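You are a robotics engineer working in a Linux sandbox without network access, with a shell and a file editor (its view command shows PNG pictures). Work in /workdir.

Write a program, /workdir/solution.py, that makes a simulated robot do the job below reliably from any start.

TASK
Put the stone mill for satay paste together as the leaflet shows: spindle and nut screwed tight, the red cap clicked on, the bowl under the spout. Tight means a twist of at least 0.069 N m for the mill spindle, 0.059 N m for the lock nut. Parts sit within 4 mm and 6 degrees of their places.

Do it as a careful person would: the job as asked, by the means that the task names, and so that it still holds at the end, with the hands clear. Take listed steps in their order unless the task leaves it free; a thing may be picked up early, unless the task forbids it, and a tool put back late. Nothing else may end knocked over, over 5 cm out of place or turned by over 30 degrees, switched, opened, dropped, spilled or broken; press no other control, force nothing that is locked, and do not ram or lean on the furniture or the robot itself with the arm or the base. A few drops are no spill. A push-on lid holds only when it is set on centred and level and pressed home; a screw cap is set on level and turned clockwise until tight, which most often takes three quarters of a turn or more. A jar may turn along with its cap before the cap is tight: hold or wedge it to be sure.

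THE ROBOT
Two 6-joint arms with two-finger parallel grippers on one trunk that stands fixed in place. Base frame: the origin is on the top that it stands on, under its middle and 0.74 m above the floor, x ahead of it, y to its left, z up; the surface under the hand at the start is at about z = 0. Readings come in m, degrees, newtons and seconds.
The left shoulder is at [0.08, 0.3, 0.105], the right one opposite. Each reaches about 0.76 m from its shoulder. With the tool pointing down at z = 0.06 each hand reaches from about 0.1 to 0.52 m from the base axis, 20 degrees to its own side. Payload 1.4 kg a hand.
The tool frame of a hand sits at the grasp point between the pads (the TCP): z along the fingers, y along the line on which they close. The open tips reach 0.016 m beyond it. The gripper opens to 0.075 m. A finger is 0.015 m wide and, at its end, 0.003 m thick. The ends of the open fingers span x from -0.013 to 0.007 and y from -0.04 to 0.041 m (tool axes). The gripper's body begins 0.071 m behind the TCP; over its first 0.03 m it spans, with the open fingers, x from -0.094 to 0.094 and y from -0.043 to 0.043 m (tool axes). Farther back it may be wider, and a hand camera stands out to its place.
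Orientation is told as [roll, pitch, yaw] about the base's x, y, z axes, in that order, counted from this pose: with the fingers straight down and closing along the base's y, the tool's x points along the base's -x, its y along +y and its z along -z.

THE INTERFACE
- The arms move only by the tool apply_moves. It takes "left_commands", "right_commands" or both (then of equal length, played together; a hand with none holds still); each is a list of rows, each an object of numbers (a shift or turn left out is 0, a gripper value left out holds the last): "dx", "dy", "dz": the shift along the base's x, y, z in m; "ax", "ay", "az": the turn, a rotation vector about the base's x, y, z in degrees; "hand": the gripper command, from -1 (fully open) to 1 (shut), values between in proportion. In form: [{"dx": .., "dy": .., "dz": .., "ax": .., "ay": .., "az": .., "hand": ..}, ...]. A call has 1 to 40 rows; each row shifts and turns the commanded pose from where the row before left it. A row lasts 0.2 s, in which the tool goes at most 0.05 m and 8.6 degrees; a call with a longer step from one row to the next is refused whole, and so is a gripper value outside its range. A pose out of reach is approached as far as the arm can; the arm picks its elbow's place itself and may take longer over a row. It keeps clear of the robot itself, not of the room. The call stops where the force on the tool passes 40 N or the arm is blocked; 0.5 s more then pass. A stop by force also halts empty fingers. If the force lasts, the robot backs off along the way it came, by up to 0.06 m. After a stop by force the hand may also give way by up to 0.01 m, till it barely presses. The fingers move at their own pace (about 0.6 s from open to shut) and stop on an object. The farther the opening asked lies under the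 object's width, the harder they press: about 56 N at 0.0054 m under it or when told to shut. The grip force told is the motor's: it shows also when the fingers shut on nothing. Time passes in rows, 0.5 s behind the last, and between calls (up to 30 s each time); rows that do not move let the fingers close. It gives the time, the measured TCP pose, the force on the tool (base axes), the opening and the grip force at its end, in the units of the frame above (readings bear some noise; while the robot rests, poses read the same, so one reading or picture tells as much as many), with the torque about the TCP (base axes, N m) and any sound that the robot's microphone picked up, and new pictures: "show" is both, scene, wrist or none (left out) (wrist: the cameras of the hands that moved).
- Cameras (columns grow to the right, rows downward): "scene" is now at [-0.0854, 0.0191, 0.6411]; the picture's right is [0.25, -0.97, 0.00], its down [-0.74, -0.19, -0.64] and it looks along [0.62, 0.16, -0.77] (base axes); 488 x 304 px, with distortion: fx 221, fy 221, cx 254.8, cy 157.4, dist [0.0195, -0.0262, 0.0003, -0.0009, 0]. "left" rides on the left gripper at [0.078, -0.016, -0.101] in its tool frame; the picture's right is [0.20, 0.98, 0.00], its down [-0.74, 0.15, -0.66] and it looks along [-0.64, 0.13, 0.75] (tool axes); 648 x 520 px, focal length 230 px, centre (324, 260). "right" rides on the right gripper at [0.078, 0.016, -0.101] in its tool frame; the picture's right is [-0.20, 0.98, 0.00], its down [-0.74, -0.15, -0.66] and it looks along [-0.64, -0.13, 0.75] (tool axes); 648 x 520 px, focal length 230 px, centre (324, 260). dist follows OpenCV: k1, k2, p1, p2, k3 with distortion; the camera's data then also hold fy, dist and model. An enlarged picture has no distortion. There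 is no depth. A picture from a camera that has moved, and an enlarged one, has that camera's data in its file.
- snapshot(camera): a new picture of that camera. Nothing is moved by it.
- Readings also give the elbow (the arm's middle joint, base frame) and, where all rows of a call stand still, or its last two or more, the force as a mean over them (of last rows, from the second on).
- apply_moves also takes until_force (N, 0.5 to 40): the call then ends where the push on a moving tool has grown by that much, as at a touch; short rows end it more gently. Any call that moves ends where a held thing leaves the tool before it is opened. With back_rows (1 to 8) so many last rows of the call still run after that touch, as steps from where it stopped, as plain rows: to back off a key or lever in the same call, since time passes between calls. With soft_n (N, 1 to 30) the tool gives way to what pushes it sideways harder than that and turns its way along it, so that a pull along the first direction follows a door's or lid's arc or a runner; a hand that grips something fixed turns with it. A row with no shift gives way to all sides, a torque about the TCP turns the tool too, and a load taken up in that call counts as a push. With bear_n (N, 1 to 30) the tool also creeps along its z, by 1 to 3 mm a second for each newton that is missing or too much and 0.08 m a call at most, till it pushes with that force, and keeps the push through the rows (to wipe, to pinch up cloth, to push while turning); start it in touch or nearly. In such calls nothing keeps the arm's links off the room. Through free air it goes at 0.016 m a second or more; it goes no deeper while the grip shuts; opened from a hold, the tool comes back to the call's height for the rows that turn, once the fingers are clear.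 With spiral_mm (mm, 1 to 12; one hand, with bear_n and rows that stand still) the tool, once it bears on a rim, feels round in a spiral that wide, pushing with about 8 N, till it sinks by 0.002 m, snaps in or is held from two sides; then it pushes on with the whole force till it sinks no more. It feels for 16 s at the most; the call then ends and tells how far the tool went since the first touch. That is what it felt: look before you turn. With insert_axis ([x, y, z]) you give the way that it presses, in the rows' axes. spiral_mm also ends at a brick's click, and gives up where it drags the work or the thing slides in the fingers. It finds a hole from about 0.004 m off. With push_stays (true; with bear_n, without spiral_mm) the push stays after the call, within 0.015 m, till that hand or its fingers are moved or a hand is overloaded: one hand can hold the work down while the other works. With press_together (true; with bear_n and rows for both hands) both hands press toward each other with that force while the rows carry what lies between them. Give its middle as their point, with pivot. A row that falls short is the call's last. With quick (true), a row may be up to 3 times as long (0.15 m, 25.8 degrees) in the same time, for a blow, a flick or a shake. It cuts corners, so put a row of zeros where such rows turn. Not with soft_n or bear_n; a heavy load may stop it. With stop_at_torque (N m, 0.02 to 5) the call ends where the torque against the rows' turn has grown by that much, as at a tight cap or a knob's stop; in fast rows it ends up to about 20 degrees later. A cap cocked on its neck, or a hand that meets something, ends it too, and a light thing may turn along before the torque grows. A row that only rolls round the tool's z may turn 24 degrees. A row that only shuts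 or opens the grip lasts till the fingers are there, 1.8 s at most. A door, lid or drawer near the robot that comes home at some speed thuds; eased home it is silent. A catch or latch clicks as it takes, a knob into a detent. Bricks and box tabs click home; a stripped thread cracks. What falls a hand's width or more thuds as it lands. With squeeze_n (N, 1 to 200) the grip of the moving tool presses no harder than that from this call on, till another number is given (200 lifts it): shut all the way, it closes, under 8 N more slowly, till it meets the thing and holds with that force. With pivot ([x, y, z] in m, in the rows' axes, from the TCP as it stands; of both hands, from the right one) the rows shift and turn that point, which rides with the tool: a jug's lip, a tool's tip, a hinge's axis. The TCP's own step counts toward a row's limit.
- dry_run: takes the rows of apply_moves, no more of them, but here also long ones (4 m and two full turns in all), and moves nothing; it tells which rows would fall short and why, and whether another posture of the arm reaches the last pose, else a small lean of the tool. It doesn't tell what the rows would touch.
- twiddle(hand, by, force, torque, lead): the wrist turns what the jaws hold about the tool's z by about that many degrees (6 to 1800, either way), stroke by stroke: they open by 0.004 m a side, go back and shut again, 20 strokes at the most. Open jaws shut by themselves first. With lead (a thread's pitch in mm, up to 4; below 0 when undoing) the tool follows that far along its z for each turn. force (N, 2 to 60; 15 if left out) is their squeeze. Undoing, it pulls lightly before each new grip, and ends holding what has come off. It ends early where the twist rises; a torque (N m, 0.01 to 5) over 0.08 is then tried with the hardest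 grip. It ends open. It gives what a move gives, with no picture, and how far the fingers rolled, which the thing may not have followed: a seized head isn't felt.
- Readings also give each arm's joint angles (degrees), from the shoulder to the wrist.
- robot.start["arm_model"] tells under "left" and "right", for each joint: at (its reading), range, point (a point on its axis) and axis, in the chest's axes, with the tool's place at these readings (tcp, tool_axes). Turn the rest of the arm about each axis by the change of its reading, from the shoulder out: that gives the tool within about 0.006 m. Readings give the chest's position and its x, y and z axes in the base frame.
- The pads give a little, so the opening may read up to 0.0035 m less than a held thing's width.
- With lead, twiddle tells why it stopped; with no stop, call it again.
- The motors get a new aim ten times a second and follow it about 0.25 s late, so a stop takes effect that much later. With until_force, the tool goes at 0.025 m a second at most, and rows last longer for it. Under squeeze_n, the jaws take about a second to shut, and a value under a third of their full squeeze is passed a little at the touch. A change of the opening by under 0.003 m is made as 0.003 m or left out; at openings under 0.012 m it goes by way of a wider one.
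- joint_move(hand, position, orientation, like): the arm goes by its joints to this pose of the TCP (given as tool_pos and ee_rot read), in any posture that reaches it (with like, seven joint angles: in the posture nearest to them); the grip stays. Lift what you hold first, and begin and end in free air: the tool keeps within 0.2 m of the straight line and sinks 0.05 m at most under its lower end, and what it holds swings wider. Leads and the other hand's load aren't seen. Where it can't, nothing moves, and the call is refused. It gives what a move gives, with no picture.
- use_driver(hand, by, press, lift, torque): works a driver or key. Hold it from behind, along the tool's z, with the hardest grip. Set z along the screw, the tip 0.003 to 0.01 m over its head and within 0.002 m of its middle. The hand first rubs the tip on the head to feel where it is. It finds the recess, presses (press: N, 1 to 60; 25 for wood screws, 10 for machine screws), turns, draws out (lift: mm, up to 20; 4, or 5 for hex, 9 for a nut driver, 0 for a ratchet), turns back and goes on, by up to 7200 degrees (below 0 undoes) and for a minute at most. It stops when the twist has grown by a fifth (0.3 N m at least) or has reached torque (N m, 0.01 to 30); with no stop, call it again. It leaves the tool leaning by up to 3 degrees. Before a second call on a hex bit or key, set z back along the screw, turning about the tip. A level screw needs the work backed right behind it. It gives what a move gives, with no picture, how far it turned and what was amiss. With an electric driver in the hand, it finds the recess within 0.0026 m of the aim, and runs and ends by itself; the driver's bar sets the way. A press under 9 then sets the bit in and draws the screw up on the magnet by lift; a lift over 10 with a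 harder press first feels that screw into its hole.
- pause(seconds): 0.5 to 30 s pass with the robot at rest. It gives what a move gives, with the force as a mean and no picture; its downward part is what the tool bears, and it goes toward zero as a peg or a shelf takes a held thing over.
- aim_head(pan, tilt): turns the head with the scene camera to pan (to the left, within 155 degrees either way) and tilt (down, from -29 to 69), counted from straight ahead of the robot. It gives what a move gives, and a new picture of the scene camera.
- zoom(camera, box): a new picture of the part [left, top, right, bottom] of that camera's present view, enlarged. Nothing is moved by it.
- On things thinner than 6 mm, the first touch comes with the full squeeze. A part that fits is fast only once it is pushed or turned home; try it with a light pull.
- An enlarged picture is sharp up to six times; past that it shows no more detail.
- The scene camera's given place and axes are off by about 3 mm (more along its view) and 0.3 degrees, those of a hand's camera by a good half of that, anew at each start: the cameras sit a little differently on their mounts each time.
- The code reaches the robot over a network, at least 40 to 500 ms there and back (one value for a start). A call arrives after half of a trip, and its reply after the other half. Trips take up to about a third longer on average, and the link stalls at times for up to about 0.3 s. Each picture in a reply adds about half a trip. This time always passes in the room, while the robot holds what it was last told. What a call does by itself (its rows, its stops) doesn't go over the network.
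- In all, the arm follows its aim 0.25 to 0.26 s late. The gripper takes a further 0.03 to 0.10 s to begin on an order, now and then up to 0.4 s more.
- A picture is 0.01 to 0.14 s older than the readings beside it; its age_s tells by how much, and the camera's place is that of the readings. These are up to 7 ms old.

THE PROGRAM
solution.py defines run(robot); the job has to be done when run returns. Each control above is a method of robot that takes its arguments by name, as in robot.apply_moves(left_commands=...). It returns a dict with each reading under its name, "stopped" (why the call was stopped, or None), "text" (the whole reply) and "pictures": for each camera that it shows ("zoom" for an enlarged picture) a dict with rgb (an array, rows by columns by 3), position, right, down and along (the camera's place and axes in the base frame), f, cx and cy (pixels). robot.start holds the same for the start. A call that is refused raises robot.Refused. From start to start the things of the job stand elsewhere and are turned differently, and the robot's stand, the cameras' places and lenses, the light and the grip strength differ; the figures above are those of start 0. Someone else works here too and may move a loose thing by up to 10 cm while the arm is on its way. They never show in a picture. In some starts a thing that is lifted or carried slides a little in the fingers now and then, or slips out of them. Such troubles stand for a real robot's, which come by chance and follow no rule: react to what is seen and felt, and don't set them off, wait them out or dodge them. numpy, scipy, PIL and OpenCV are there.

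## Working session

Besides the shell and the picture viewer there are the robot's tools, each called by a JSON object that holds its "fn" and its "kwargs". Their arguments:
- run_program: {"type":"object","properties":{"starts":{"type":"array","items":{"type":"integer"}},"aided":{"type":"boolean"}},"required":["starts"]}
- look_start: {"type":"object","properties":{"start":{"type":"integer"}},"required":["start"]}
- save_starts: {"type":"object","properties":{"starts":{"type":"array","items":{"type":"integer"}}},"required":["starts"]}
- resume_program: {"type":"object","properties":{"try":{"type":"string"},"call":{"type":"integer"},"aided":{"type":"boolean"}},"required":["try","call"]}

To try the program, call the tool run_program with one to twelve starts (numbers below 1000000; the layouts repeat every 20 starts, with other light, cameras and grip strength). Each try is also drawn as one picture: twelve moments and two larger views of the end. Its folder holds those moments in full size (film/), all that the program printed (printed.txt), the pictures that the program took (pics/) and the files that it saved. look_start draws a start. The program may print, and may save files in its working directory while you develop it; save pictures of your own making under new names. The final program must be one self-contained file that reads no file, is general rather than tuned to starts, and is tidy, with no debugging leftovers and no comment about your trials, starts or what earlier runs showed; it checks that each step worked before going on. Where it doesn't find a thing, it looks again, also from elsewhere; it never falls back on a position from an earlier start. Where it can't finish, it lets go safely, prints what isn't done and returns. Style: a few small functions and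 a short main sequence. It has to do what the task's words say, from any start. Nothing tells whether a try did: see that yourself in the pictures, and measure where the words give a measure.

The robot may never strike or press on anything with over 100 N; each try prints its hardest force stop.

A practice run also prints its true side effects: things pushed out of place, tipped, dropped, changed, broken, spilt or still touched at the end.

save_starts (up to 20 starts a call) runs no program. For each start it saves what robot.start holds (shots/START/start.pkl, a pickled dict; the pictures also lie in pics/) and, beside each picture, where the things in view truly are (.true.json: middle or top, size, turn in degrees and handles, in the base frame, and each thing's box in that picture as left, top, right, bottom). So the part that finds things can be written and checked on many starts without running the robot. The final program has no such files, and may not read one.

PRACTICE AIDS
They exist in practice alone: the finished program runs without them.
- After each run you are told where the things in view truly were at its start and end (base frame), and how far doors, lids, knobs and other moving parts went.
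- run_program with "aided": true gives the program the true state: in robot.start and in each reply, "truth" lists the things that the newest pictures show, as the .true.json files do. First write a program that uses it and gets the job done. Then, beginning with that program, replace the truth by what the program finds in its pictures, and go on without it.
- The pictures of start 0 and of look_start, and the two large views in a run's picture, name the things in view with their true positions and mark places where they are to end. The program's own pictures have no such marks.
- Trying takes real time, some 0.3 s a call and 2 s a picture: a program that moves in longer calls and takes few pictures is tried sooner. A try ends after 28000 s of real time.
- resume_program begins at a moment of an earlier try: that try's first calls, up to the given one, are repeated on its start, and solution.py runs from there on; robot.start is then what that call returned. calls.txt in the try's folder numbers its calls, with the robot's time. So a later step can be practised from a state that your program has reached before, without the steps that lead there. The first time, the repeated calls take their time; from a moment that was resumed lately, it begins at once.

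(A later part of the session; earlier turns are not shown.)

```bash
cd /workdir; cat src/5_shop.py src/6_skills.py
```

```text
# ---------------------------------------------------------------- the workplace

class Shop:
    """The robot and all that stands around it."""

    def __init__(self, robot):
        self.robot, self.belief, self.random = robot, Belief(), np.random.default_rng(0)
        self.arms = [Arm(self, name) for name in ("left", "right")]
        self.lenses = robot.start["pictures"]
        self.neck = self.belief.fix(Body(), None, camera_pose(self.lenses["scene"]), np.zeros(6))
        self.head = self.belief.fix(Body("scene"), self.neck, self.neck.pose(), (3, 3, 4, 0.3, 0.3, 0.3))
        self.mill, self.board = Body("mill", MILL), Body("board", BOARD)
        self.parts = kit(self.mill)
        self.spindle, _, self.stone, self.crank, self.peg, _, self.nut, self.grip, self.cap, _, _ = self.parts

    def known(self):
        return [thing for thing in (self.mill, self.board, *self.parts) if thing in self.belief.cells]

    def picture(self, camera, points=None):
        """A new view; with points, enlarged on them."""
        if points is None:
            return View(self.robot.snapshot(camera=camera.name)["pictures"][camera.name], camera)
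        lens = self.lenses[camera.name]
        size, local = np.array(lens["rgb"].shape[1::-1]), put(inv(camera.pose()), points)
        pixels = (local[:, :2] / local[:, 2:].clip(0.01) * lens["f"] + (lens["cx"], lens["cy"])).clip(0, size)
        box = (size * np.clip(1.2 * (np.ptp(pixels, axis=0) / size).max(), 0.2 if camera is self.head else 0.33, 0.8)).astype(int)
        corner = ((pixels.min(0) + pixels.max(0) - box) / 2).clip(0, size - box).astype(int)
        return View(self.robot.zoom(camera=camera.name, box=np.r_[corner, corner + box].tolist())["pictures"]["zoom"], camera)

    def screens(self, view, body):
        """The triangles of all that may hide a body."""
        others = [(thing.shape, thing.pose()) for thing in self.known() if thing is not body]
        others += [(join(CARRIAGE, fingers(arm.opening, 0.5 if view.camera is arm.camera else 3)), arm.hand.pose())
                   for arm in self.arms if arm.hand is not body]
        return [put(T, shape.triangles) for shape, T in others if view.shows(view.pixels(T, shape.points[::9])).any()]

    def measure(self, view, body, least=0.38):
        """Whether a body shows about where it is thought to be; if so, the belief is corrected."""
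        return self.belief.measure(view, body, self.screens(view, body), least) >= least

    def clearances(self, arm, centres, radii, ignore=()):
        """How far sets of balls on an arm keep from each block of the surroundings, with the blocks as the first axis."""
        y = -arm.side * 0.3
        robot = np.array([(-0.07, -0.07, 0, 0.07, 0.07, 0.7, 0.07), (-0.01, -0.37, 0, 0.13, -0.23, 0.15, 0.07), (-0.01, 0.23, 0, 0.13, 0.37, 0.15, 0.07),
                          (-0.1, y - 0.07, 0, 0.15, y + 0.07, 0.5, 0), (0.1, y - 0.1, 0.27, 0.42, y + 0.1, 0.55, 0), (-2, -2, -1, 2, 2, 0, 0)])
        solids = [(np.eye(4), robot)]
        if self.board in self.belief.cells:
            solids += [(self.board.pose() @ pose((0, 0.195, 0), about(0, -35 * DEG)), np.array([(-0.35, 0, 0, 0.35, 0.2, 0.4, 0)])),
                       (self.board.pose(), np.array([(-1, -1, 0, -0.6, 1, 1, 0)]))]
        solids += [(thing.pose(), thing.shape.blocks) for thing in self.known() if thing is not arm.held and thing not in ignore]
        gaps = []
        for T, blocks in solids:
            local = put(inv(T), centres).astype("f4")
            near = (distances(local, [np.r_[blocks[:, :3].min(0), blocks[:, 3:6].max(0), 0]])[0] - radii < 0.04)
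            apart = np.full((len(blocks), *near.shape), 0.04, "f4")
            apart[:, near] = distances(local[near], blocks) - np.broadcast_to(radii, near.shape)[near]
            gaps.append(apart.min(-1))
        return np.concatenate(gaps)

    def awkwardness(self, arm, hands, opening, lift, ignore=()):
        """A cost for each pose of the hand and the way down to it: infinite where it cannot be."""
        _, first, same = np.unique(np.round(hands.reshape(-1, 16) * 2000 + 0.123), axis=0, return_index=True, return_inverse=True)
        poses = hands.reshape(-1, 4, 4)[first]
        q = arm.solve(raised(poses, np.c_[[0, lift]]))
        cost = arm.strain(q).mean(0) + np.where(np.abs(poses[:, 2, 1]) < 0.2, 20 * poses[:, 2, 1] ** 2, np.inf)
        free = np.isfinite(cost)
        if free.any():
            gaps = self.clearances(arm, *arm.balls(q[:, free], opening), ignore).min(1)
            cost[free] += np.where(gaps.min(0) > -0.3 * MM, 2 * ((1 - gaps / 0.012).clip(0) ** 2).sum(0), np.inf)
        return cost[same.ravel()].reshape(hands.shape[:-2])


# ---------------------------------------------------------------- choosing how to hold

SPINS = np.arange(-180, 180, 10) * DEG
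LEANS = np.arange(-180, 180, 7.5) * DEG


def grasps(part):
    """Poses of the hand on a part, in its frame."""
    return pose(part.hold, aim(SPINS[:, None], LEANS).reshape(-1, 3, 3)) @ pose(-PINCH)


def hover(part):
    return max(0.05, part.height - part.hold[2] + 0.025)


def span(part):
    return min(WIDEST, part.width + 0.022)


def placing(shop, arm, part, seat, options, out=0.0):
    """The cost of putting a part in a seat, for each of its spins there and each of these grasps."""
    lift = (seat.hover() - seat.pose())[2, 3] - out
    cost = shop.awkwardness(arm, raised(seat.pose(SPINS), out)[:, None] @ options, part.width + 0.012, lift, [part])
    return cost + (part.keyed and seat is part.seat) * (np.abs(SPINS) + 0.7 * (SPINS != 0))[:, None]


def plan(shop, part, start, seat):
    """The cost, arm and grasp of the best way to take a part from a pose to a seat."""
    options, choices = grasps(part), [(np.inf, None, None)]
    for arm in shop.arms:
        taking = shop.awkwardness(arm, start @ options, span(part), hover(part))
        index = np.flatnonzero(np.isfinite(taking))
        if len(index):
            cost = taking[index] + placing(shop, arm, part, seat, options[index]).min(0)
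            choices.append((cost.min(), arm, options[index[cost.argmin()]]))
    return min(choices, key=lambda choice: choice[0])


def rests(shop, part):
    """Seats on free spots of the board: upright, and for a turned part also lying in various directions."""
    spots = np.mgrid[-300:301:20, -130:131:20, 9:10].reshape(3, -1).T
    disc = np.mgrid[-1:1:13j, -1:1:13j, 0:1].reshape(3, -1).T
    disc = disc[np.linalg.norm(disc, axis=1) <= 1] * (0.1 if part is shop.crank else 0.045 + part.width / 2) + (0, 0, 3 * MM)
    places = put(shop.board.pose(), spots * MM)
    crowded = (shop.clearances(shop.arms[0], places[:, None] + disc, np.zeros(len(disc)), [part]) < 2 * MM).sum(0)
    seats, radius = [], np.abs(part.shape.points[:, 1]).max() / MM
    for arm in shop.arms:
        spot = spots[np.argmin(crowded + np.linalg.norm(places - (0.3, arm.side * 0.12, 0), axis=1))]
        if part.height < 2.1 * part.width or part.keyed:
            seats.append(Seat(shop.board, spot, 4, 5))
        if part.height > part.width / 2 and not part.keyed:
            turns = about(2, SPINS[::3]) @ about(1, 90 * DEG)
            seats += [Seat(shop.board, spot + (0, 0, radius) - turn @ part.hold / MM, 4, 5, turn=turn) for turn in turns]
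    return seats


def relay(shop, part):
    """A rest by way of which a part that lies badly gets to its seat."""
    def cost(rest):
        there = plan(shop, part, part.pose(), rest)[0]
        return there + min(20, plan(shop, part, rest.pose(), part.seat)[0]) if np.isfinite(there) else there

    return min(rests(shop, part), key=cost)


def sweep(shop, arm, part, hand):
    """The longest clockwise run of poses round a part's axis, from a pose of the hand on it, that the arm makes with ease."""
    hands = part.pose() @ pose(turn=about(2, np.arange(150, -151, -7.5) * DEG)) @ inv(part.pose()) @ hand
    cost = shop.awkwardness(arm, hands, part.width + 0.012, 0.02, [part])
    easy = cost < cost.min() + 0.6
    runs = np.cumsum(~easy)
    return hands[easy & (runs == np.bincount(runs[easy], minlength=1).argmax())], cost.min()


# ---------------------------------------------------------------- looking

def corners(*bodies):
    return np.concatenate([put(body.pose(), body.shape.points[::7]) for body in bodies])


def calibrate(shop, arm):
    """Learn where the fingers are for the camera, and the joints' offsets, from a few looks at the mill."""
    middle = shop.mill.pose()[:3, 3]
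    toward = np.arctan2(*(middle - arm.foot[:3, 3])[1::-1])
    for turn, lean, back, height in ((0, 40, 0.12, 0.13), (35, 25, 0.08, 0.09), (-35, 30, 0.06, 0.09)):
        heading = toward + turn * DEG
        arm.travel(arm.bend(pose(middle + (-back * np.cos(heading), -back * np.sin(heading), height), aim(heading, lean * DEG))))
        bearings(shop, arm)
        shop.measure(shop.picture(arm.camera, put(arm.hand.pose(), [(0, -0.05, 0.02), (0, 0.05, -0.03)])), arm.hand)
    arm.travel(arm.rest)


def bearings(shop, arm):
    """Pin a hand's camera down by a wide look at the mill and the board."""
    view = shop.picture(arm.camera)
    for body in (shop.mill, shop.board):
        shop.measure(view, body)


def track(shop, view, body, spread, frame=None):
    """Measure a body; where it does not show, allow that it has moved by the spread, and measure again."""
    if shop.measure(view, body):
        return True
    doubt = shop.belief.doubt.copy()
    shop.belief.loosen(body, spread, frame)
    if not shop.measure(view, body, 0.5):
        shop.belief.doubt = doubt
        return False
    return True


def stir(shop, spin=2):
    """Allow that a touch has turned the stone or the crank, or has tipped the crank over the stone's edge."""
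    shop.belief.loosen(shop.mill, (0.4, 0.4, 0, 0, 0, 0.2))
    for part in (shop.stone, shop.crank):
        if part.fitted():
            shop.belief.loosen(part, (0.2, 0.2, 0, 0, 0, spin))
    if shop.crank.fitted():
        shop.belief.loosen(shop.crank, (0, 0, 0, 0.4, 1 if shop.nut.fitted() else 3, 0), shop.crank.pose() @ pose((25.8 * MM, 0, 0)))


def inspect(shop, camera, part):
    """Look at a part that has been put down, and at the stone and the crank on the spindle."""
    turning = [other for other in (shop.stone, shop.crank) if other.fitted()]
    view = shop.picture(camera, corners(part, *turning))
    shop.measure(view, shop.mill)
    seen = {other: track(shop, view, other, (0, 0, 0, 0, 0, 25)) for other in turning}
    return seen[part] if part in seen else shop.measure(view, part)


def watch(shop, arm, part, seat):
    """See how a held part sits in the fingers and over a seat, through the hand's camera and the head's."""
    if not holds(arm, part):
        raise Trouble("it slipped out of the fingers")
    pinch = arm.hand.pose() @ pose(PINCH)
    shop.belief.loosen(part, (1, 0.1, 1, 0.1, 2, 0.1), pinch)
    points = np.r_[corners(part), put(seat.pose(0, seat.entry), np.r_[np.eye(3), -np.eye(3)] * 0.02)]
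    bearings(shop, arm)
    near, far = shop.picture(arm.camera, points), shop.picture(shop.head, points)
    track(shop, near, part, (6, 0, 6, 0, 15, 0), pinch)
    shop.measure(far, shop.mill)
    if seat.host is shop.crank and not (shop.measure(near, shop.crank) | track(shop, far, shop.crank, (0, 0, 0, 0, 2, 15))):
        raise Trouble("the crank is not where it was")
    for view in (near, far) if seat.host not in (shop.crank, shop.board) else ():
        shop.measure(view, seat.host)
    shop.measure(far, part)


# ---------------------------------------------------------------- handling

def holds(arm, part):
    return abs(arm.opening - part.width + 1.5 * MM) < 3.5 * MM


def approach(shop, arm, part, grasp):
    """Bring the open fingers round a part, looking at it on the way."""
    arm.open(span(part))
    expected, misses = part.pose() @ grasp, 0
    arm.travel(arm.bend(raised(expected, hover(part))))
    bearings(shop, arm)
    for share in (0.4, 0, 0):
        if not shop.measure(shop.picture(arm.camera, corners(part)), part):
            misses += 2 if share else 1
        if misses > 1 or (np.abs(gap(expected, part.pose() @ grasp) / UNITS) > 12).any():
            raise Trouble("it does not lie as it did")
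        goal = part.pose() @ grasp
        arm.settle(arm.bend(raised(goal, share * hover(part))) if share else goal, 2 * MM if share else 0.9 * MM)


def grab(arm, part, squeeze):
    arm.shut(squeeze)
    if not holds(arm, part):
        raise Trouble("the fingers missed it")


def take(shop, arm, part, grasp):
    """Pick a part up. The fingers centre it and square it between them."""
    approach(shop, arm, part, grasp)
    grab(arm, part, part.squeeze)
    T = inv(arm.hand.pose()) @ part.pose()
    up = unit(T[:3, 2] * (1, 0, 1))
    side = unit(np.cross(up, T[:3, 0]))
    T = pose(put(T, part.hold) * (1, 0, 1), np.c_[np.cross(side, up), side, up]) @ pose(-part.hold)
    lift = hover(part) + part.fitted() * part.seat.entry
    shop.belief.fix(part, arm.hand, arm.hand.pose() @ T, (0.7, 0.25, 0.7, 0.4, 1.5, 0.4), arm.hand.pose() @ pose(PINCH))
    shop.belief.loosen(part, (0, 0, 0, 0, 0, 2 * part.keyed), part.pose() @ pose(part.hold))
    arm.held = part
    arm.settle(raised(arm.hand.pose(), lift), 8 * MM)


def best_spin(shop, arm, part, seat):
    cost = placing(shop, arm, part, seat, inv(part.local)[None], 4 * MM)[:, 0]
    if not np.isfinite(cost.min()):
        raise Trouble("it lies badly in the fingers")
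    return SPINS[cost.argmin()]


def feed(arm, part, seat, spin, aside):
    """Feed a held part into a seat, till it stalls with the command some way ahead or is down to the stop."""
    step = 5 * MM
    for _ in range(40):
        before = seat.out(part)
        if arm.follow(arm.solve(pose(aside) @ seat.pose(spin, before - step) @ inv(part.local)), 3 * MM)["stopped"]:
            break
        out = seat.out(part)
        say('feed', out / MM, -arm.pressure() @ seat.outward() / MM, gap(seat.pose(spin, out), part.pose()) / UNITS)
        if out < seat.stop or before - out < 1 * MM and -arm.pressure() @ seat.outward() > 12 * MM:
            break
        step = min(np.clip(min(out, 2 * (seat.entry - out)), 6 * MM, 14 * MM), out - seat.stop + 1.5 * MM)


def caught(shop, arm, part):
    """Give a held part a first stroke on its thread, and tell by a light pull whether the thread has taken it."""
    path = arm.solve(sweep(shop, arm, part, arm.hand.pose())[0])
    arm.follow(path[np.abs(path - arm.q).sum(1).argmin()::-1])
    arm.follow(path, stop_at_torque=0.12)
    arm.relax()
    before = part.seat.out(part)
    arm.follow(arm.solve(raised(arm.hand.pose(), 16 * MM)), 5 * MM)
    say('pull', before / MM, part.seat.out(part) / MM)
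    return part.seat.out(part) < before + 7 * MM


def insert(shop, arm, part, seat, spin):
    """Line a held part up over a seat and feed it in. Where it sticks, lift it and try again a little aside."""
    def over(height, aside=(0, 0, 0)):
        return pose(np.add(aside, (0, 0, height))) @ seat.pose(spin, seat.entry) @ inv(part.local)

    for attempt in range(8):
        aside = about(2, 2.4 * attempt)[:, 0] * 0.9 * MM * np.sqrt(max(0, attempt - 1))
        for height in (0.012, 0.004, 0.002)[attempt > 0:]:
            watch(shop, arm, part, seat)
            arm.settle(over(height, aside))
        truth(shop, part)
        feed(arm, part, seat, spin, aside)
        stir(shop, 3 * (seat.host is shop.crank))
        watch(shop, arm, part, seat)
        truth(shop, part)
        if seat.out(part) < seat.home and (seat is not part.seat or part not in (shop.spindle, shop.nut) or caught(shop, arm, part)):
            return
        say('STUCK', part.name, seat.out(part) / MM)
        arm.relax()
        arm.settle(raised(arm.hand.pose(), seat.entry - seat.out(part) + 0.008), 3 * MM)
        stir(shop, 3 * (seat.host is shop.crank))
        spin = seat.spin(part) if part in (shop.spindle, shop.nut) else spin
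    raise Trouble("it does not go in")


def lift_off(arm, part):
    """Open the fingers and lift them off a part."""
    arm.relax()
    arm.open(part.width + 0.012)
    arm.held = None
    arm.follow([arm.solve(arm.bend(T)) for T in raised(arm.hand.pose(), np.linspace(0, hover(part), 6)[1:])], 0.012)


def withdraw(shop, arm, part):
    """Let go of a part, and see that it has stayed where it was put."""
    lift_off(arm, part)
    stir(shop, 3)
    bearings(shop, arm)
    seen = inspect(shop, arm.camera, part)
    arm.travel(arm.rest)
    if not inspect(shop, shop.head, part) | seen:
        raise Trouble("it is not where it was left")
    for other in shop.parts:
        if other is part or other.keyed and other.fitted(): truth(shop, other)


def click(arm, cap):
    """Press the held cap down on its pin till it snaps on."""
    while -arm.pressure()[2] < 0.06 and np.linalg.norm((cap.pose() - cap.seat.pose())[:3, 3]) < 9 * MM:
        reply = arm.follow([arm.solve(cap.seat.pose(cap.seat.spin(cap), cap.seat.out(cap) - 6 * MM) @ inv(cap.local))] * 3, 3 * MM)
        say('press', cap.seat.out(cap) / MM, arm.pressure() / MM, reply.get("heard"), gap(cap.seat.pose(cap.seat.spin(cap)), cap.pose()) / UNITS)
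        if cap.snapped or reply["stopped"]:
            break


def set_down(shop, arm, part, seat):
    """Carry a held part to a seat, and leave it there."""
    spin = best_spin(shop, arm, part, seat)
    arm.travel(seat.hover(spin) @ inv(part.local))
    for stage in seat.stages:
        insert(shop, arm, part, stage, spin)
    if seat is shop.cap.seat:
        click(arm, part)
    out = seat.out(part) if part in (shop.spindle, shop.nut) else 0
    shop.belief.fix(part, seat.host, seat.pose(seat.spin(part), out), (0.5, 0.5, 2, 1.5, 1.5, 2 * part.keyed))
    withdraw(shop, arm, part)


def carry(shop, part):
    """Take a part to its seat, by way of a rest where no one grasp serves for both ends."""
    seat = None
    while seat is not part.seat:
        seat = part.seat if plan(shop, part, part.pose(), part.seat)[0] < 8 else relay(shop, part)
        cost, arm, grasp = plan(shop, part, part.pose(), seat)
        if not np.isfinite(cost):
            raise Trouble("there is no way to hold it")
        say('PLAN', part.name, arm.name, 'cost %.1f' % cost, 'lean %.0f' % (np.arccos(-grasp[2, 2]) / DEG), arm.solve(part.pose() @ grasp) / DEG, 'seat' if seat is part.seat else 'REST')
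        take(shop, arm, part, grasp)
        set_down(shop, arm, part, seat)


def tighten(shop, part):
    """Turn a part down its thread, stroke by stroke, till the twist has stopped two strokes running."""
    pinch, choices = put(part.pose(), part.hold), []
    for arm in shop.arms:
        heading = np.arctan2(*(pinch - arm.foot[:3, 3])[1::-1])
        choices += [(*sweep(shop, arm, part, pose(pinch, aim(heading, lean * DEG)) @ pose(-PINCH)), arm) for lean in range(25, 75, 5)]
    hands, _, arm = max(choices, key=lambda choice: len(choice[0]) - 6 * choice[1])
    stroke, stops = inv(part.pose()) @ hands, 0
    say('TIGHTEN', arm.name, len(hands), 'lean %.0f' % (np.arccos(-hands[0, 2, 2]) / DEG))
    approach(shop, arm, part, stroke[0])
    for count in range(1, 60):
        grab(arm, part, part.squeeze)
        stops = stops + 1 if "torque" in str(arm.follow(arm.solve(part.pose() @ stroke[1:]), stop_at_torque=0.12)["stopped"]) else 0
        if stops == 2:
            break
        arm.relax()
        arm.open(part.width + 0.012)
        part.nudge(np.eye(6)[2] * (stops == 0) * -PITCH * len(stroke) / 48)
        path = arm.solve(part.pose() @ stroke)
        arm.follow(path[np.abs(path - arm.q).sum(1).argmin()::-1])
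        if count % 5 == 0:
            shop.belief.loosen(part, (0, 0, 1, 0, 0, 0))
            bearings(shop, arm)
            shop.measure(shop.picture(arm.camera, corners(part)), part)
            truth(shop, part)
        arm.settle(part.pose() @ stroke[0], 1.5 * MM)
    shop.belief.loosen(part, (0, 0, 1, 0, 0, 0))
    withdraw(shop, arm, part)
    if stops < 2 or abs(part.seat.out(part)) > 2.5 * MM:
        raise Trouble("it is not tight")
    shop.belief.fix(part, part.seat.host, part.seat.pose(), (0.15, 0.15, 0.2, 0.15, 0.15, 0))


def swing(shop, part, handle):
    """Turn the stone or the crank on the spindle, by a handle, toward the spout: as far as one grasp gets it."""
    seat, spin = part.seat, part.seat.spin(part)
    spins = np.linspace(spin, 0, 2 + int(abs(spin) / (7.5 * DEG)))
    options, choices = grasps(handle), []
    hands = seat.pose(spins)[:, None] @ inv(part.pose()) @ handle.pose() @ options
    for arm in shop.arms:
        worst = np.maximum.accumulate(shop.awkwardness(arm, hands, span(handle), hover(handle), [part]))
        cost = worst + 2 * np.abs(spins)[:, None] + (spins != 0)[:, None]
        end, best = np.unravel_index(np.argmin(cost), cost.shape)
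        choices.append((cost.min(), arm, end, options[best]))
    _, arm, end, grasp = min(choices, key=lambda choice: choice[0])
    say('SWING', part.name, arm.name, spin / DEG, spins[end] / DEG)
    approach(shop, arm, handle, grasp)
    grab(arm, handle, 20)
    turns = seat.pose(np.linspace(seat.spin(part), spins[end], end + 2)) @ inv(seat.pose(seat.spin(part)))
    hands = turns @ arm.hand.pose()
    arm.follow(arm.solve(hands), 0.01)
    arm.settle(hands[-1], 1 * MM)
    part.local = inv(seat.host.pose()) @ turns[-1] @ part.pose()
    stir(shop, 2)
    withdraw(shop, arm, handle)


def align(shop, part, handle, within):
    for _ in range(6):
        if abs(part.seat.spin(part)) < within:
            return
        swing(shop, part, handle)
    raise Trouble("it does not stay turned toward the spout")
```

```bash
cd /workdir; cat src/8_main.py dev/hooks.py dev/t6.py dev/t4.py; cat from.sh sm.sh lg.sh; cat dev/ed.py dev/off.py dev/d2.py
```

```text
# ---------------------------------------------------------------- the job

def install(shop, part):
    """Do one step of the leaflet, or what is left of it."""
    screwed = part in (shop.spindle, shop.nut)
    if not part.fitted() or part.seat.out(part) > (part.seat.home if screwed else 4.5 * MM):
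        carry(shop, part)
    if screwed:
        tighten(shop, part)
    if part.keyed:
        align(shop, part, part, (3 if part is shop.stone else 7) * DEG)
    if part is shop.cap:
        align(shop, shop.crank, shop.grip, 1.5 * DEG)
    if part.seat.out(part) > 4.5 * MM:
        raise Trouble("it does not sit in its place")


def clear_hands(shop, part):
    """Put down what a hand still holds, and bring both hands to rest."""
    for arm in shop.arms:
        if arm.held and holds(arm, part):
            arm.relax()
            arm.follow(arm.solve(raised(arm.hand.pose(), 0.05)), 0.012)
            rest = min(rests(shop, part), key=lambda seat: placing(shop, arm, part, seat, inv(part.local)[None]).min())
            set_down(shop, arm, part, rest)
        if arm.held:
            shop.belief.fix(part, None, part.pose(), (3, 3, 3, 3, 3, 3))
        if np.linalg.norm(gap(arm.hand.pose(), arm.rest)[:3]) > 0.05:
            lift_off(arm, part)
            arm.travel(arm.rest)


def persist(shop, part, tries=8):
    """Install a part; after any trouble, clear the hands, see where things are and go on from there."""
    for attempt in range(tries):
        try:
            if attempt:
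                clear_hands(shop, part)
                review(shop, part)
            install(shop, part)
            return True
        except (Trouble, shop.robot.Refused) as trouble:
            tell(f"{part.name}: {trouble}")
    return False




# ================= dev hooks
import pickle, time, os, traceback
np.set_printoptions(precision=2, suppress=True, linewidth=200)
class Logged:
    def __init__(self, robot):
        self._r, self.start, self.n, self.truth, self.clock, self.log = robot, robot.start, 0, {}, 0, open('log.txt', 'w')
        self.obs = open('obs.pkl', 'wb'); self.tape = open('tape.pkl', 'wb'); pickle.dump(robot.start, self.tape)
        self.Refused = robot.Refused; self.keep(robot.start)
    def keep(self, r):
        for t in r.get('truth', []): self.truth[t['name']] = t
    def __getattr__(self, name):
        if name.startswith('_'): raise AttributeError(name)
        def call(**kw):
            r = getattr(self._r, name)(**kw); self.n += 1; self.keep(r); self.clock = r.get('clock', self.clock); self.last = r
            pickle.dump((name, kw, r), self.tape); self.tape.flush()
            if name == 'apply_moves':
                h = 'left' if 'left_commands' in kw else 'right'; rows = kw[h + '_commands']
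                extra = [l for l in r['text'].split('\n') if not l.startswith(('clock', 'left_', 'right_', 'chest', 'head pan', 'left joints', 'right joints', 'truth', 'true'))]
                say('  mv', h[0], len(rows), np.array([sum(x.get(k, 0) for x in rows) for k in ('dx', 'dy', 'dz')]) * 1e3, {k: v for k, v in kw.items() if 'commands' not in k} or '',
                    'p', np.array(r[h + '_tool_pos']) * 1e3, 'F', r[h + '_contact_force'], 'Mz', r[h + '_moment'][2], 'o %.1f' % (r[h + '_opening'] * 1e3), r[h + '_gripper_force'], ' | '.join(extra)[:400])
            return r
        return call
DEV = {}
def say(*a):
    R = DEV['robot']; print('%d %.0fs' % (R.n, R.clock), *a, file=R.log, flush=True)
def tell(*a):
    say(*a); print(*a)
_measure = Belief.measure
def measure_logged(self, view, body, screens=(), least=0.45):
    before = inv(view.camera.pose()) @ body.pose(); s = _measure(self, view, body, screens, least); T = body.pose()
    g = gap(before, inv(view.camera.pose()) @ T) / UNITS
    say('see', view.camera.name, 'f%.0f' % view.f, body.name, '%.2f' % s, g, 'MISS' if s < least else '')
    if not hasattr(view, 'im'): view.im = (255 * (view.rgb / 255) ** .7).astype('u1'); view.n = DEV['robot'].n
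    for u in view.pixels(T, body.shape.points[view.outline(body.shape, T, screens)]):
        cv2.circle(view.im, tuple(int(x) for x in np.round(u * 16)), 13, (0, 255, 0) if s >= least else (255, 0, 255), -1, cv2.LINE_AA, 4)
    C = inv(view.camera.pose())
    if body.name not in ('mill', 'board', 'fingers'): pickle.dump((view.n, body.name, s, C @ T, [put(C, x).astype('f4') for x in screens], view.camera.pose()), DEV['robot'].obs); DEV['robot'].obs.flush()
    cv2.imwrite('ov_%04d.jpg' % view.n, (view.im if view.camera.name == 'scene' else view.im[::-1, ::-1])[..., ::-1])
    return s
Belief.measure = measure_logged
def save(shop, tag, *extra):
    R = shop.robot; shop.robot = None; lenses = shop.lenses
    names = {k: v for k, v in globals().items() if isinstance(v, type)}
    def enc(o):
        return o
    import copyreg, io
    class P(pickle.Pickler):
        def persistent_id(self, o):
            if isinstance(o, type) and names.get(o.__name__) is o and o.__name__ in ('Shop', 'Arm', 'Body', 'Part', 'Belief', 'Shape', 'View', 'Seat'): return o.__name__
    P(open('state_%s.pkl' % tag, 'wb')).dump((R.n + DEV.get('n0', 0), shop, extra)); shop.robot = R
    say('SAVED', tag, 'call', R.n + DEV.get('n0', 0))
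def load(robot, path):
    class U(pickle.Unpickler):
        def persistent_load(self, name): return globals()[name]
    n, shop, extra = U(open(path, 'rb')).load(); shop.robot = robot; DEV['n0'] = n
    for p, q in zip(shop.parts, kit(shop.mill)):
        for k, v in vars(q).items():
            if k == 'seat': v.host = {t.name: t for t in [shop.mill, *shop.parts]}[v.host.name]
            if k not in STATE: setattr(p, k, v)
    return (shop, *extra)
STATE = ('parent', 'local', 'done', 'lost')
NAMES = {'spindle': 'mill spindle', 'brass ring': 'brass bearing ring', 'upper stone': 'upper millstone', 'red cap': 'grip cap', 'bowl': 'small blue bowl'}
def aided_survey(shop):
    R = shop.robot
    for arm in shop.arms:
        arm.follow(arm.solve(raised(arm.hand.pose(), .04))); arm.follow(np.linspace(arm.q, arm.solve(arm.rest), 8)[1:])
    shop.neck.local = camera_pose(R.aim_head(pan=0, tilt=55)['pictures']['scene']); t = R.truth; Z = about(2, -90 * DEG)
    shop.belief.fix(shop.mill, None, pose(np.array(t['stone mill base']['centre']) + [0, .045, .045], Z), (1, 1, .3, .05, .05, .3))
    shop.belief.fix(shop.board, None, pose((*t['stone mill board']['centre'][:2], 0), Z), (1, 1, .3, .05, .05, .3))
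    for p in shop.parts:
        T, tilt = aided_pose(shop, p)
        shop.belief.fix(p, None, T, (1.5, 1.5, 1, .5 + tilt / 1.5, .5 + tilt / 1.5, 2 * p.keyed))
        if tilt > 2:
            for _ in range(2): shop.measure(shop.picture(shop.head, corners(p)), p)
    shop.measure(shop.picture(shop.head, corners(shop.mill)), shop.mill)
def run(robot):
    DEV['robot'] = robot = Logged(robot)
    try: trial(robot)
    except Exception: tell(traceback.format_exc()[-700:])
def truth(shop, part):
    t = shop.robot.truth.get(NAMES.get(part.name, part.name)); c = put(part.pose(), (.045 * (part.name == 'crank arm'), 0, part.height / 2))
    if t: say('TRUTH', part.name, t['centre'], t['yaw'], t['tilt'], 'belief', c * 1e3, 'out %.1f spin %.1f' % (part.seat.out(part) / MM, part.seat.spin(part) / DEG))
def aided_pose(shop, p):
    x = shop.robot.truth[NAMES.get(p.name, p.name)]
    return pose((*x['centre'][:2], x['centre'][2] - p.height / 2), about(2, x['yaw'] * DEG)) @ pose((-.045 * (p.name == 'crank arm'), 0, 0)), x['tilt']
def aided_review(shop, part):
    shop.picture(shop.head); T, tilt = aided_pose(shop, part); tell('REVIEW', part.name, T[:3, 3] * 1e3, tilt, 'belief', part.pose()[:3, 3] * 1e3)
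    if tilt > 20: raise RuntimeError('tilted')
    if np.linalg.norm((T - part.seat.pose())[:2, 3]) < .008:
        shop.belief.fix(part, part.seat.host, part.seat.pose(part.seat.spin(Body0(T)), (T - part.seat.pose())[2, 3]), (.5, .5, 2, 1, 1, 3 * part.keyed))
    else: shop.belief.fix(part, None, T, (1.5, 1.5, 1, tilt / 2 + 1, tilt / 2 + 1, 2 * part.keyed))
    shop.measure(shop.picture(shop.head, corners(part)), part)
def Body0(T):
    b = Body(); b.local = T; return b
review = aided_review
def trial(robot):
    shop = Shop(robot); aided_survey(shop)
    for arm in shop.arms: calibrate(shop, arm)
    for i, part in enumerate(shop.parts):
        save(shop, 'p%d' % i)
        if not persist(shop, part, 4): return tell('GAVE UP', part.name)
    tell('DONE', robot.clock, robot.n)
review = aided_review
def trial(robot):
    shop, = load(robot, '/workdir/runs/RUN/state_pFROM.pkl')
    for i, part in enumerate(shop.parts):
        if i < FROM: continue
        save(shop, 'p%d' % i)
        if not persist(shop, part, 4): return tell('GAVE UP', part.name)
    tell('DONE', robot.clock, robot.n)
#!/bin/sh
# from.sh RUN PART : build a trial that goes on from a saved part
sed "s/RUN/$1/; s/FROM/$2/g" dev/t4.py > /tmp/t.py && ./build.sh /tmp/t.py && grep "SAVED p$2 " runs/$1/log.txt
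#!/bin/sh
# sm.sh RUN : events
grep "PLAN\|STUCK\|SWING\|TIGHTEN\|heard\|^[0-9]* [0-9]*s [a-z ]*: \|REVIEW\|left the tool\|blocked\|DONE" /workdir/runs/$1/log.txt | sed 's/\([0-9]\.[0-9]\)[0-9]*/\1/g; s/  */ /g; s/ mv .*\(heard\|stopped\)/ \1/; s/\[[^]]*\] seat//; s/; the comm.*//' | cut -c1-100 | tr '\n' ';'; echo
#!/bin/sh
# lg.sh RUN FROM TO : short log between call numbers
awk -v a=$2 -v b=$3 '$1>=a && $1<=b' /workdir/runs/$1/log.txt | grep -v "see .* \(board\|mill\) 0.[5-9]" | sed 's/\([0-9]\.[0-9][0-9]\)[0-9]*/\1/g; s/  */ /g; s/Mz [-0-9.]* //' | cut -c1-${4:-150}
def ed(f,*pairs):
    f='/workdir/'+f; s=open(f).read()
    for a,b in zip(pairs[::2],pairs[1::2]):
        assert s.count(a)==1,(f,a,s.count(a))
        s=s.replace(a,b)
    open(f,'w').write(s)
def fn(f,name,new):
    """replace a top-level function"""
    import re
    f='/workdir/'+f; s=open(f).read(); m=re.search(r'^def %s\(.*?(?=^\S|\Z)'%name,s,re.S|re.M); 
    a=m.start(); b=re.search(r'^(def |class |# -|[A-Z_]+ = )|\Z',s[a+4:],re.M).start()+a+4
    open(f,'w').write(s[:a]+(new.strip('\n')+'\n\n\n' if new else '')+s[b:])
from d2 import *
exec(open('/workdir/dev/hooks.py').read().split('def run(')[0].replace('Belief.measure = measure_logged',''))
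import time
def say(*a): pass
class Still:
    def __init__(s,start): s.start=start
def truth_shop(s):
    """a shop with the parts of layout s at their true places (tilts ignored)"""
    start=pickle.load(open(f'/workdir/shots/{s}/start.pkl','rb')); shop=Shop(Still(start)); t=survey(s)[1]; Z=about(2,-90*DEG)
    shop.belief.fix(shop.mill,None,pose(np.array(t['stone mill base']['centre'])+[0,.045,.045],Z),np.ones(6))
    shop.belief.fix(shop.board,None,pose((*t['stone mill board']['centre'][:2],0),Z),np.ones(6))
    for p in shop.parts:
        x=t.get(NAMES.get(p.name,p.name))
        if x: shop.belief.fix(p,None,pose((*x['centre'][:2],x['centre'][2]-p.height/2),about(2,x['yaw']*DEG))@pose((-.045*(p.name=='crank arm'),0,0)),np.ones(6))
    return shop,t
def seated(shop,p): shop.belief.fix(p,p.seat.host,p.seat.pose(),np.ones(6))
def tape(run):
    f=open(f'/workdir/runs/{run}/tape.pkl','rb'); s=pickle.load(f); L=[]
    while 1:
        try: L.append(pickle.load(f))
        except EOFError: return s,L
def observations(run):
    s,L=tape(run); f=open(f'/workdir/runs/{run}/obs.pkl','rb'); O=[]
    while 1:
        try: n,name,sc,T,scr,C=pickle.load(f)
        except EOFError: return O
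        p=list(L[n-1][2]['pictures'].values())[0]; O.append(dict(n=n,name=name,score=sc,T=C@T,screens=[put(C,x) for x in scr],pic=p,C=C,cam=L[n-1][1].get('camera')))
def OV(o): return View(o['pic'],fixed(o['C']))
def state(run,tag):
    return load(Still(None),f'/workdir/runs/{run}/state_{tag}.pkl')[0]
import glob,pickle,sys
from PIL import Image
for _f in sorted(glob.glob('/workdir/src/[1-9]_*.py')): exec(compile(open(_f).read(),_f,'exec'))
np.set_printoptions(precision=2,suppress=True,linewidth=200)
def fixed(T):
    b=Body(); b.local=T; return b
def V(p): return View(p,fixed(camera_pose(p)))
def D(*s): return np.diag((np.array(s)*UNITS)**2)
def overlay(view,items,k=1,screens=(),text=None,gamma=.7,dot=1):
    im=cv2.resize((255*(view.rgb/255)**gamma).astype('u1'),None,fx=k,fy=k,interpolation=cv2.INTER_CUBIC)
    for n,(shape,T) in enumerate(items):
        for u in view.pixels(T,shape.points[view.outline(shape,T,screens)]):
            cv2.circle(im,tuple(int(x) for x in np.round(((u+.5)*k-.5)*16)),int(dot*12),[(0,255,0),(0,255,255),(255,0,255),(255,255,0)][n%4],-1,cv2.LINE_AA,4)
    if view.camera.pose()[2,1]>0: im=im[::-1,::-1].copy()
    if text: cv2.putText(im,text,(4,16),0,.55,(255,255,0),1,cv2.LINE_AA)
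    return im
def tile(ims,cols,out='/tmp/a.png',w=None):
    if w: ims=[cv2.resize(i,(w,int(w*i.shape[0]/i.shape[1])),interpolation=cv2.INTER_AREA) for i in ims]
    H=max(i.shape[0] for i in ims);W=max(i.shape[1] for i in ims)
    M=np.zeros((H*((len(ims)+cols-1)//cols),W*cols,3),'u1')
    for n,i in enumerate(ims): M[n//cols*H:n//cols*H+i.shape[0],n%cols*W:n%cols*W+i.shape[1]]=i
    Image.fromarray(M).save(out)
def survey(s):
    f=glob.glob(f'/workdir/runs/00[78]_start{s}/log.pkl')[-1]; log=pickle.load(open(f,'rb')); truth={}
    for t,r in log[:18]:
        for x in r.get('truth',[]): truth[x['name']]=x
    return [r['pictures']['zoom'] for t,r in log if t=='survey'],truth
def defaults(make):
    import inspect
    return {k:p.default for k,p in inspect.signature(make).parameters.items() if p.default is not inspect._empty}
def bundle(make,par,free,cases,rounds=8,reach=8,pw=.3):
    """cases: [items=[(view,screens)],T,doubt]; shared named dimensions"""
    par=dict(par); p0=dict(par)
    for c in cases:
        if len(c)<4: c.append(c[1])
    for it in range(rounds):
        rr=max(2.5,reach*(1-it/(rounds-1))**1.5); sh=make(**par); Ds=[]
        for k in free:
            for e in (1e-4,-1e-4):
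                s2=make(**{**par,k:par[k]+e})
                if s2.points.shape==sh.points.shape: break
            Ds.append((s2.points-sh.points)/e if s2.points.shape==sh.points.shape else 0*sh.points)
        H=np.eye(len(free))*pw; g=pw*np.array([p0[k]-par[k] for k in free]); sc=[]; back=[]
        for c in cases:
            items,T,sp,T0=c; rows=[]
            for v,scr in items:
                idx=v.outline(sh,T,scr)
                if len(idx)<3: continue
                px,n,A=v.trace(sh,T,idx); off,cl=v.edges_near(px,n,rr); w=cl/(1+(off/(rr*.6))**2)**2*min(1,60/len(idx))
                rows.append(np.c_[A,np.stack([(d[idx]*A[:,:3]).sum(1) for d in Ds],1),off,w,cl*np.exp(-(off/1.5)**2)])
            R=np.vstack(rows); A,B,off,w=R[:,:6],R[:,6:-3],R[:,-3],R[:,-2]; sc.append(R[:,-1].mean()); K=inv(sp)
            Haa=(A.T*w)@A+K; Hab=(A.T*w)@B; ga=(A.T*w)@off+K@gap(T,T0)
            H+=(B.T*w)@B-Hab.T@np.linalg.solve(Haa,Hab); g+=(B.T*w)@off-Hab.T@np.linalg.solve(Haa,ga); back.append((Haa,Hab,ga))
        d=np.linalg.solve(H,g)
        for k,x in zip(free,d): par[k]+=x
        for c,(Haa,Hab,ga) in zip(cases,back): c[1]=moved(c[1],np.linalg.solve(Haa,ga-Hab@d))
    sd=np.sqrt(np.diag(np.linalg.inv(H)))
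    print(', '.join('%s=%.2f(%.2f)'%(k,par[k],s) for k,s in zip(free,sd))); print('scores',np.array(sc)[:24])
    return par
```

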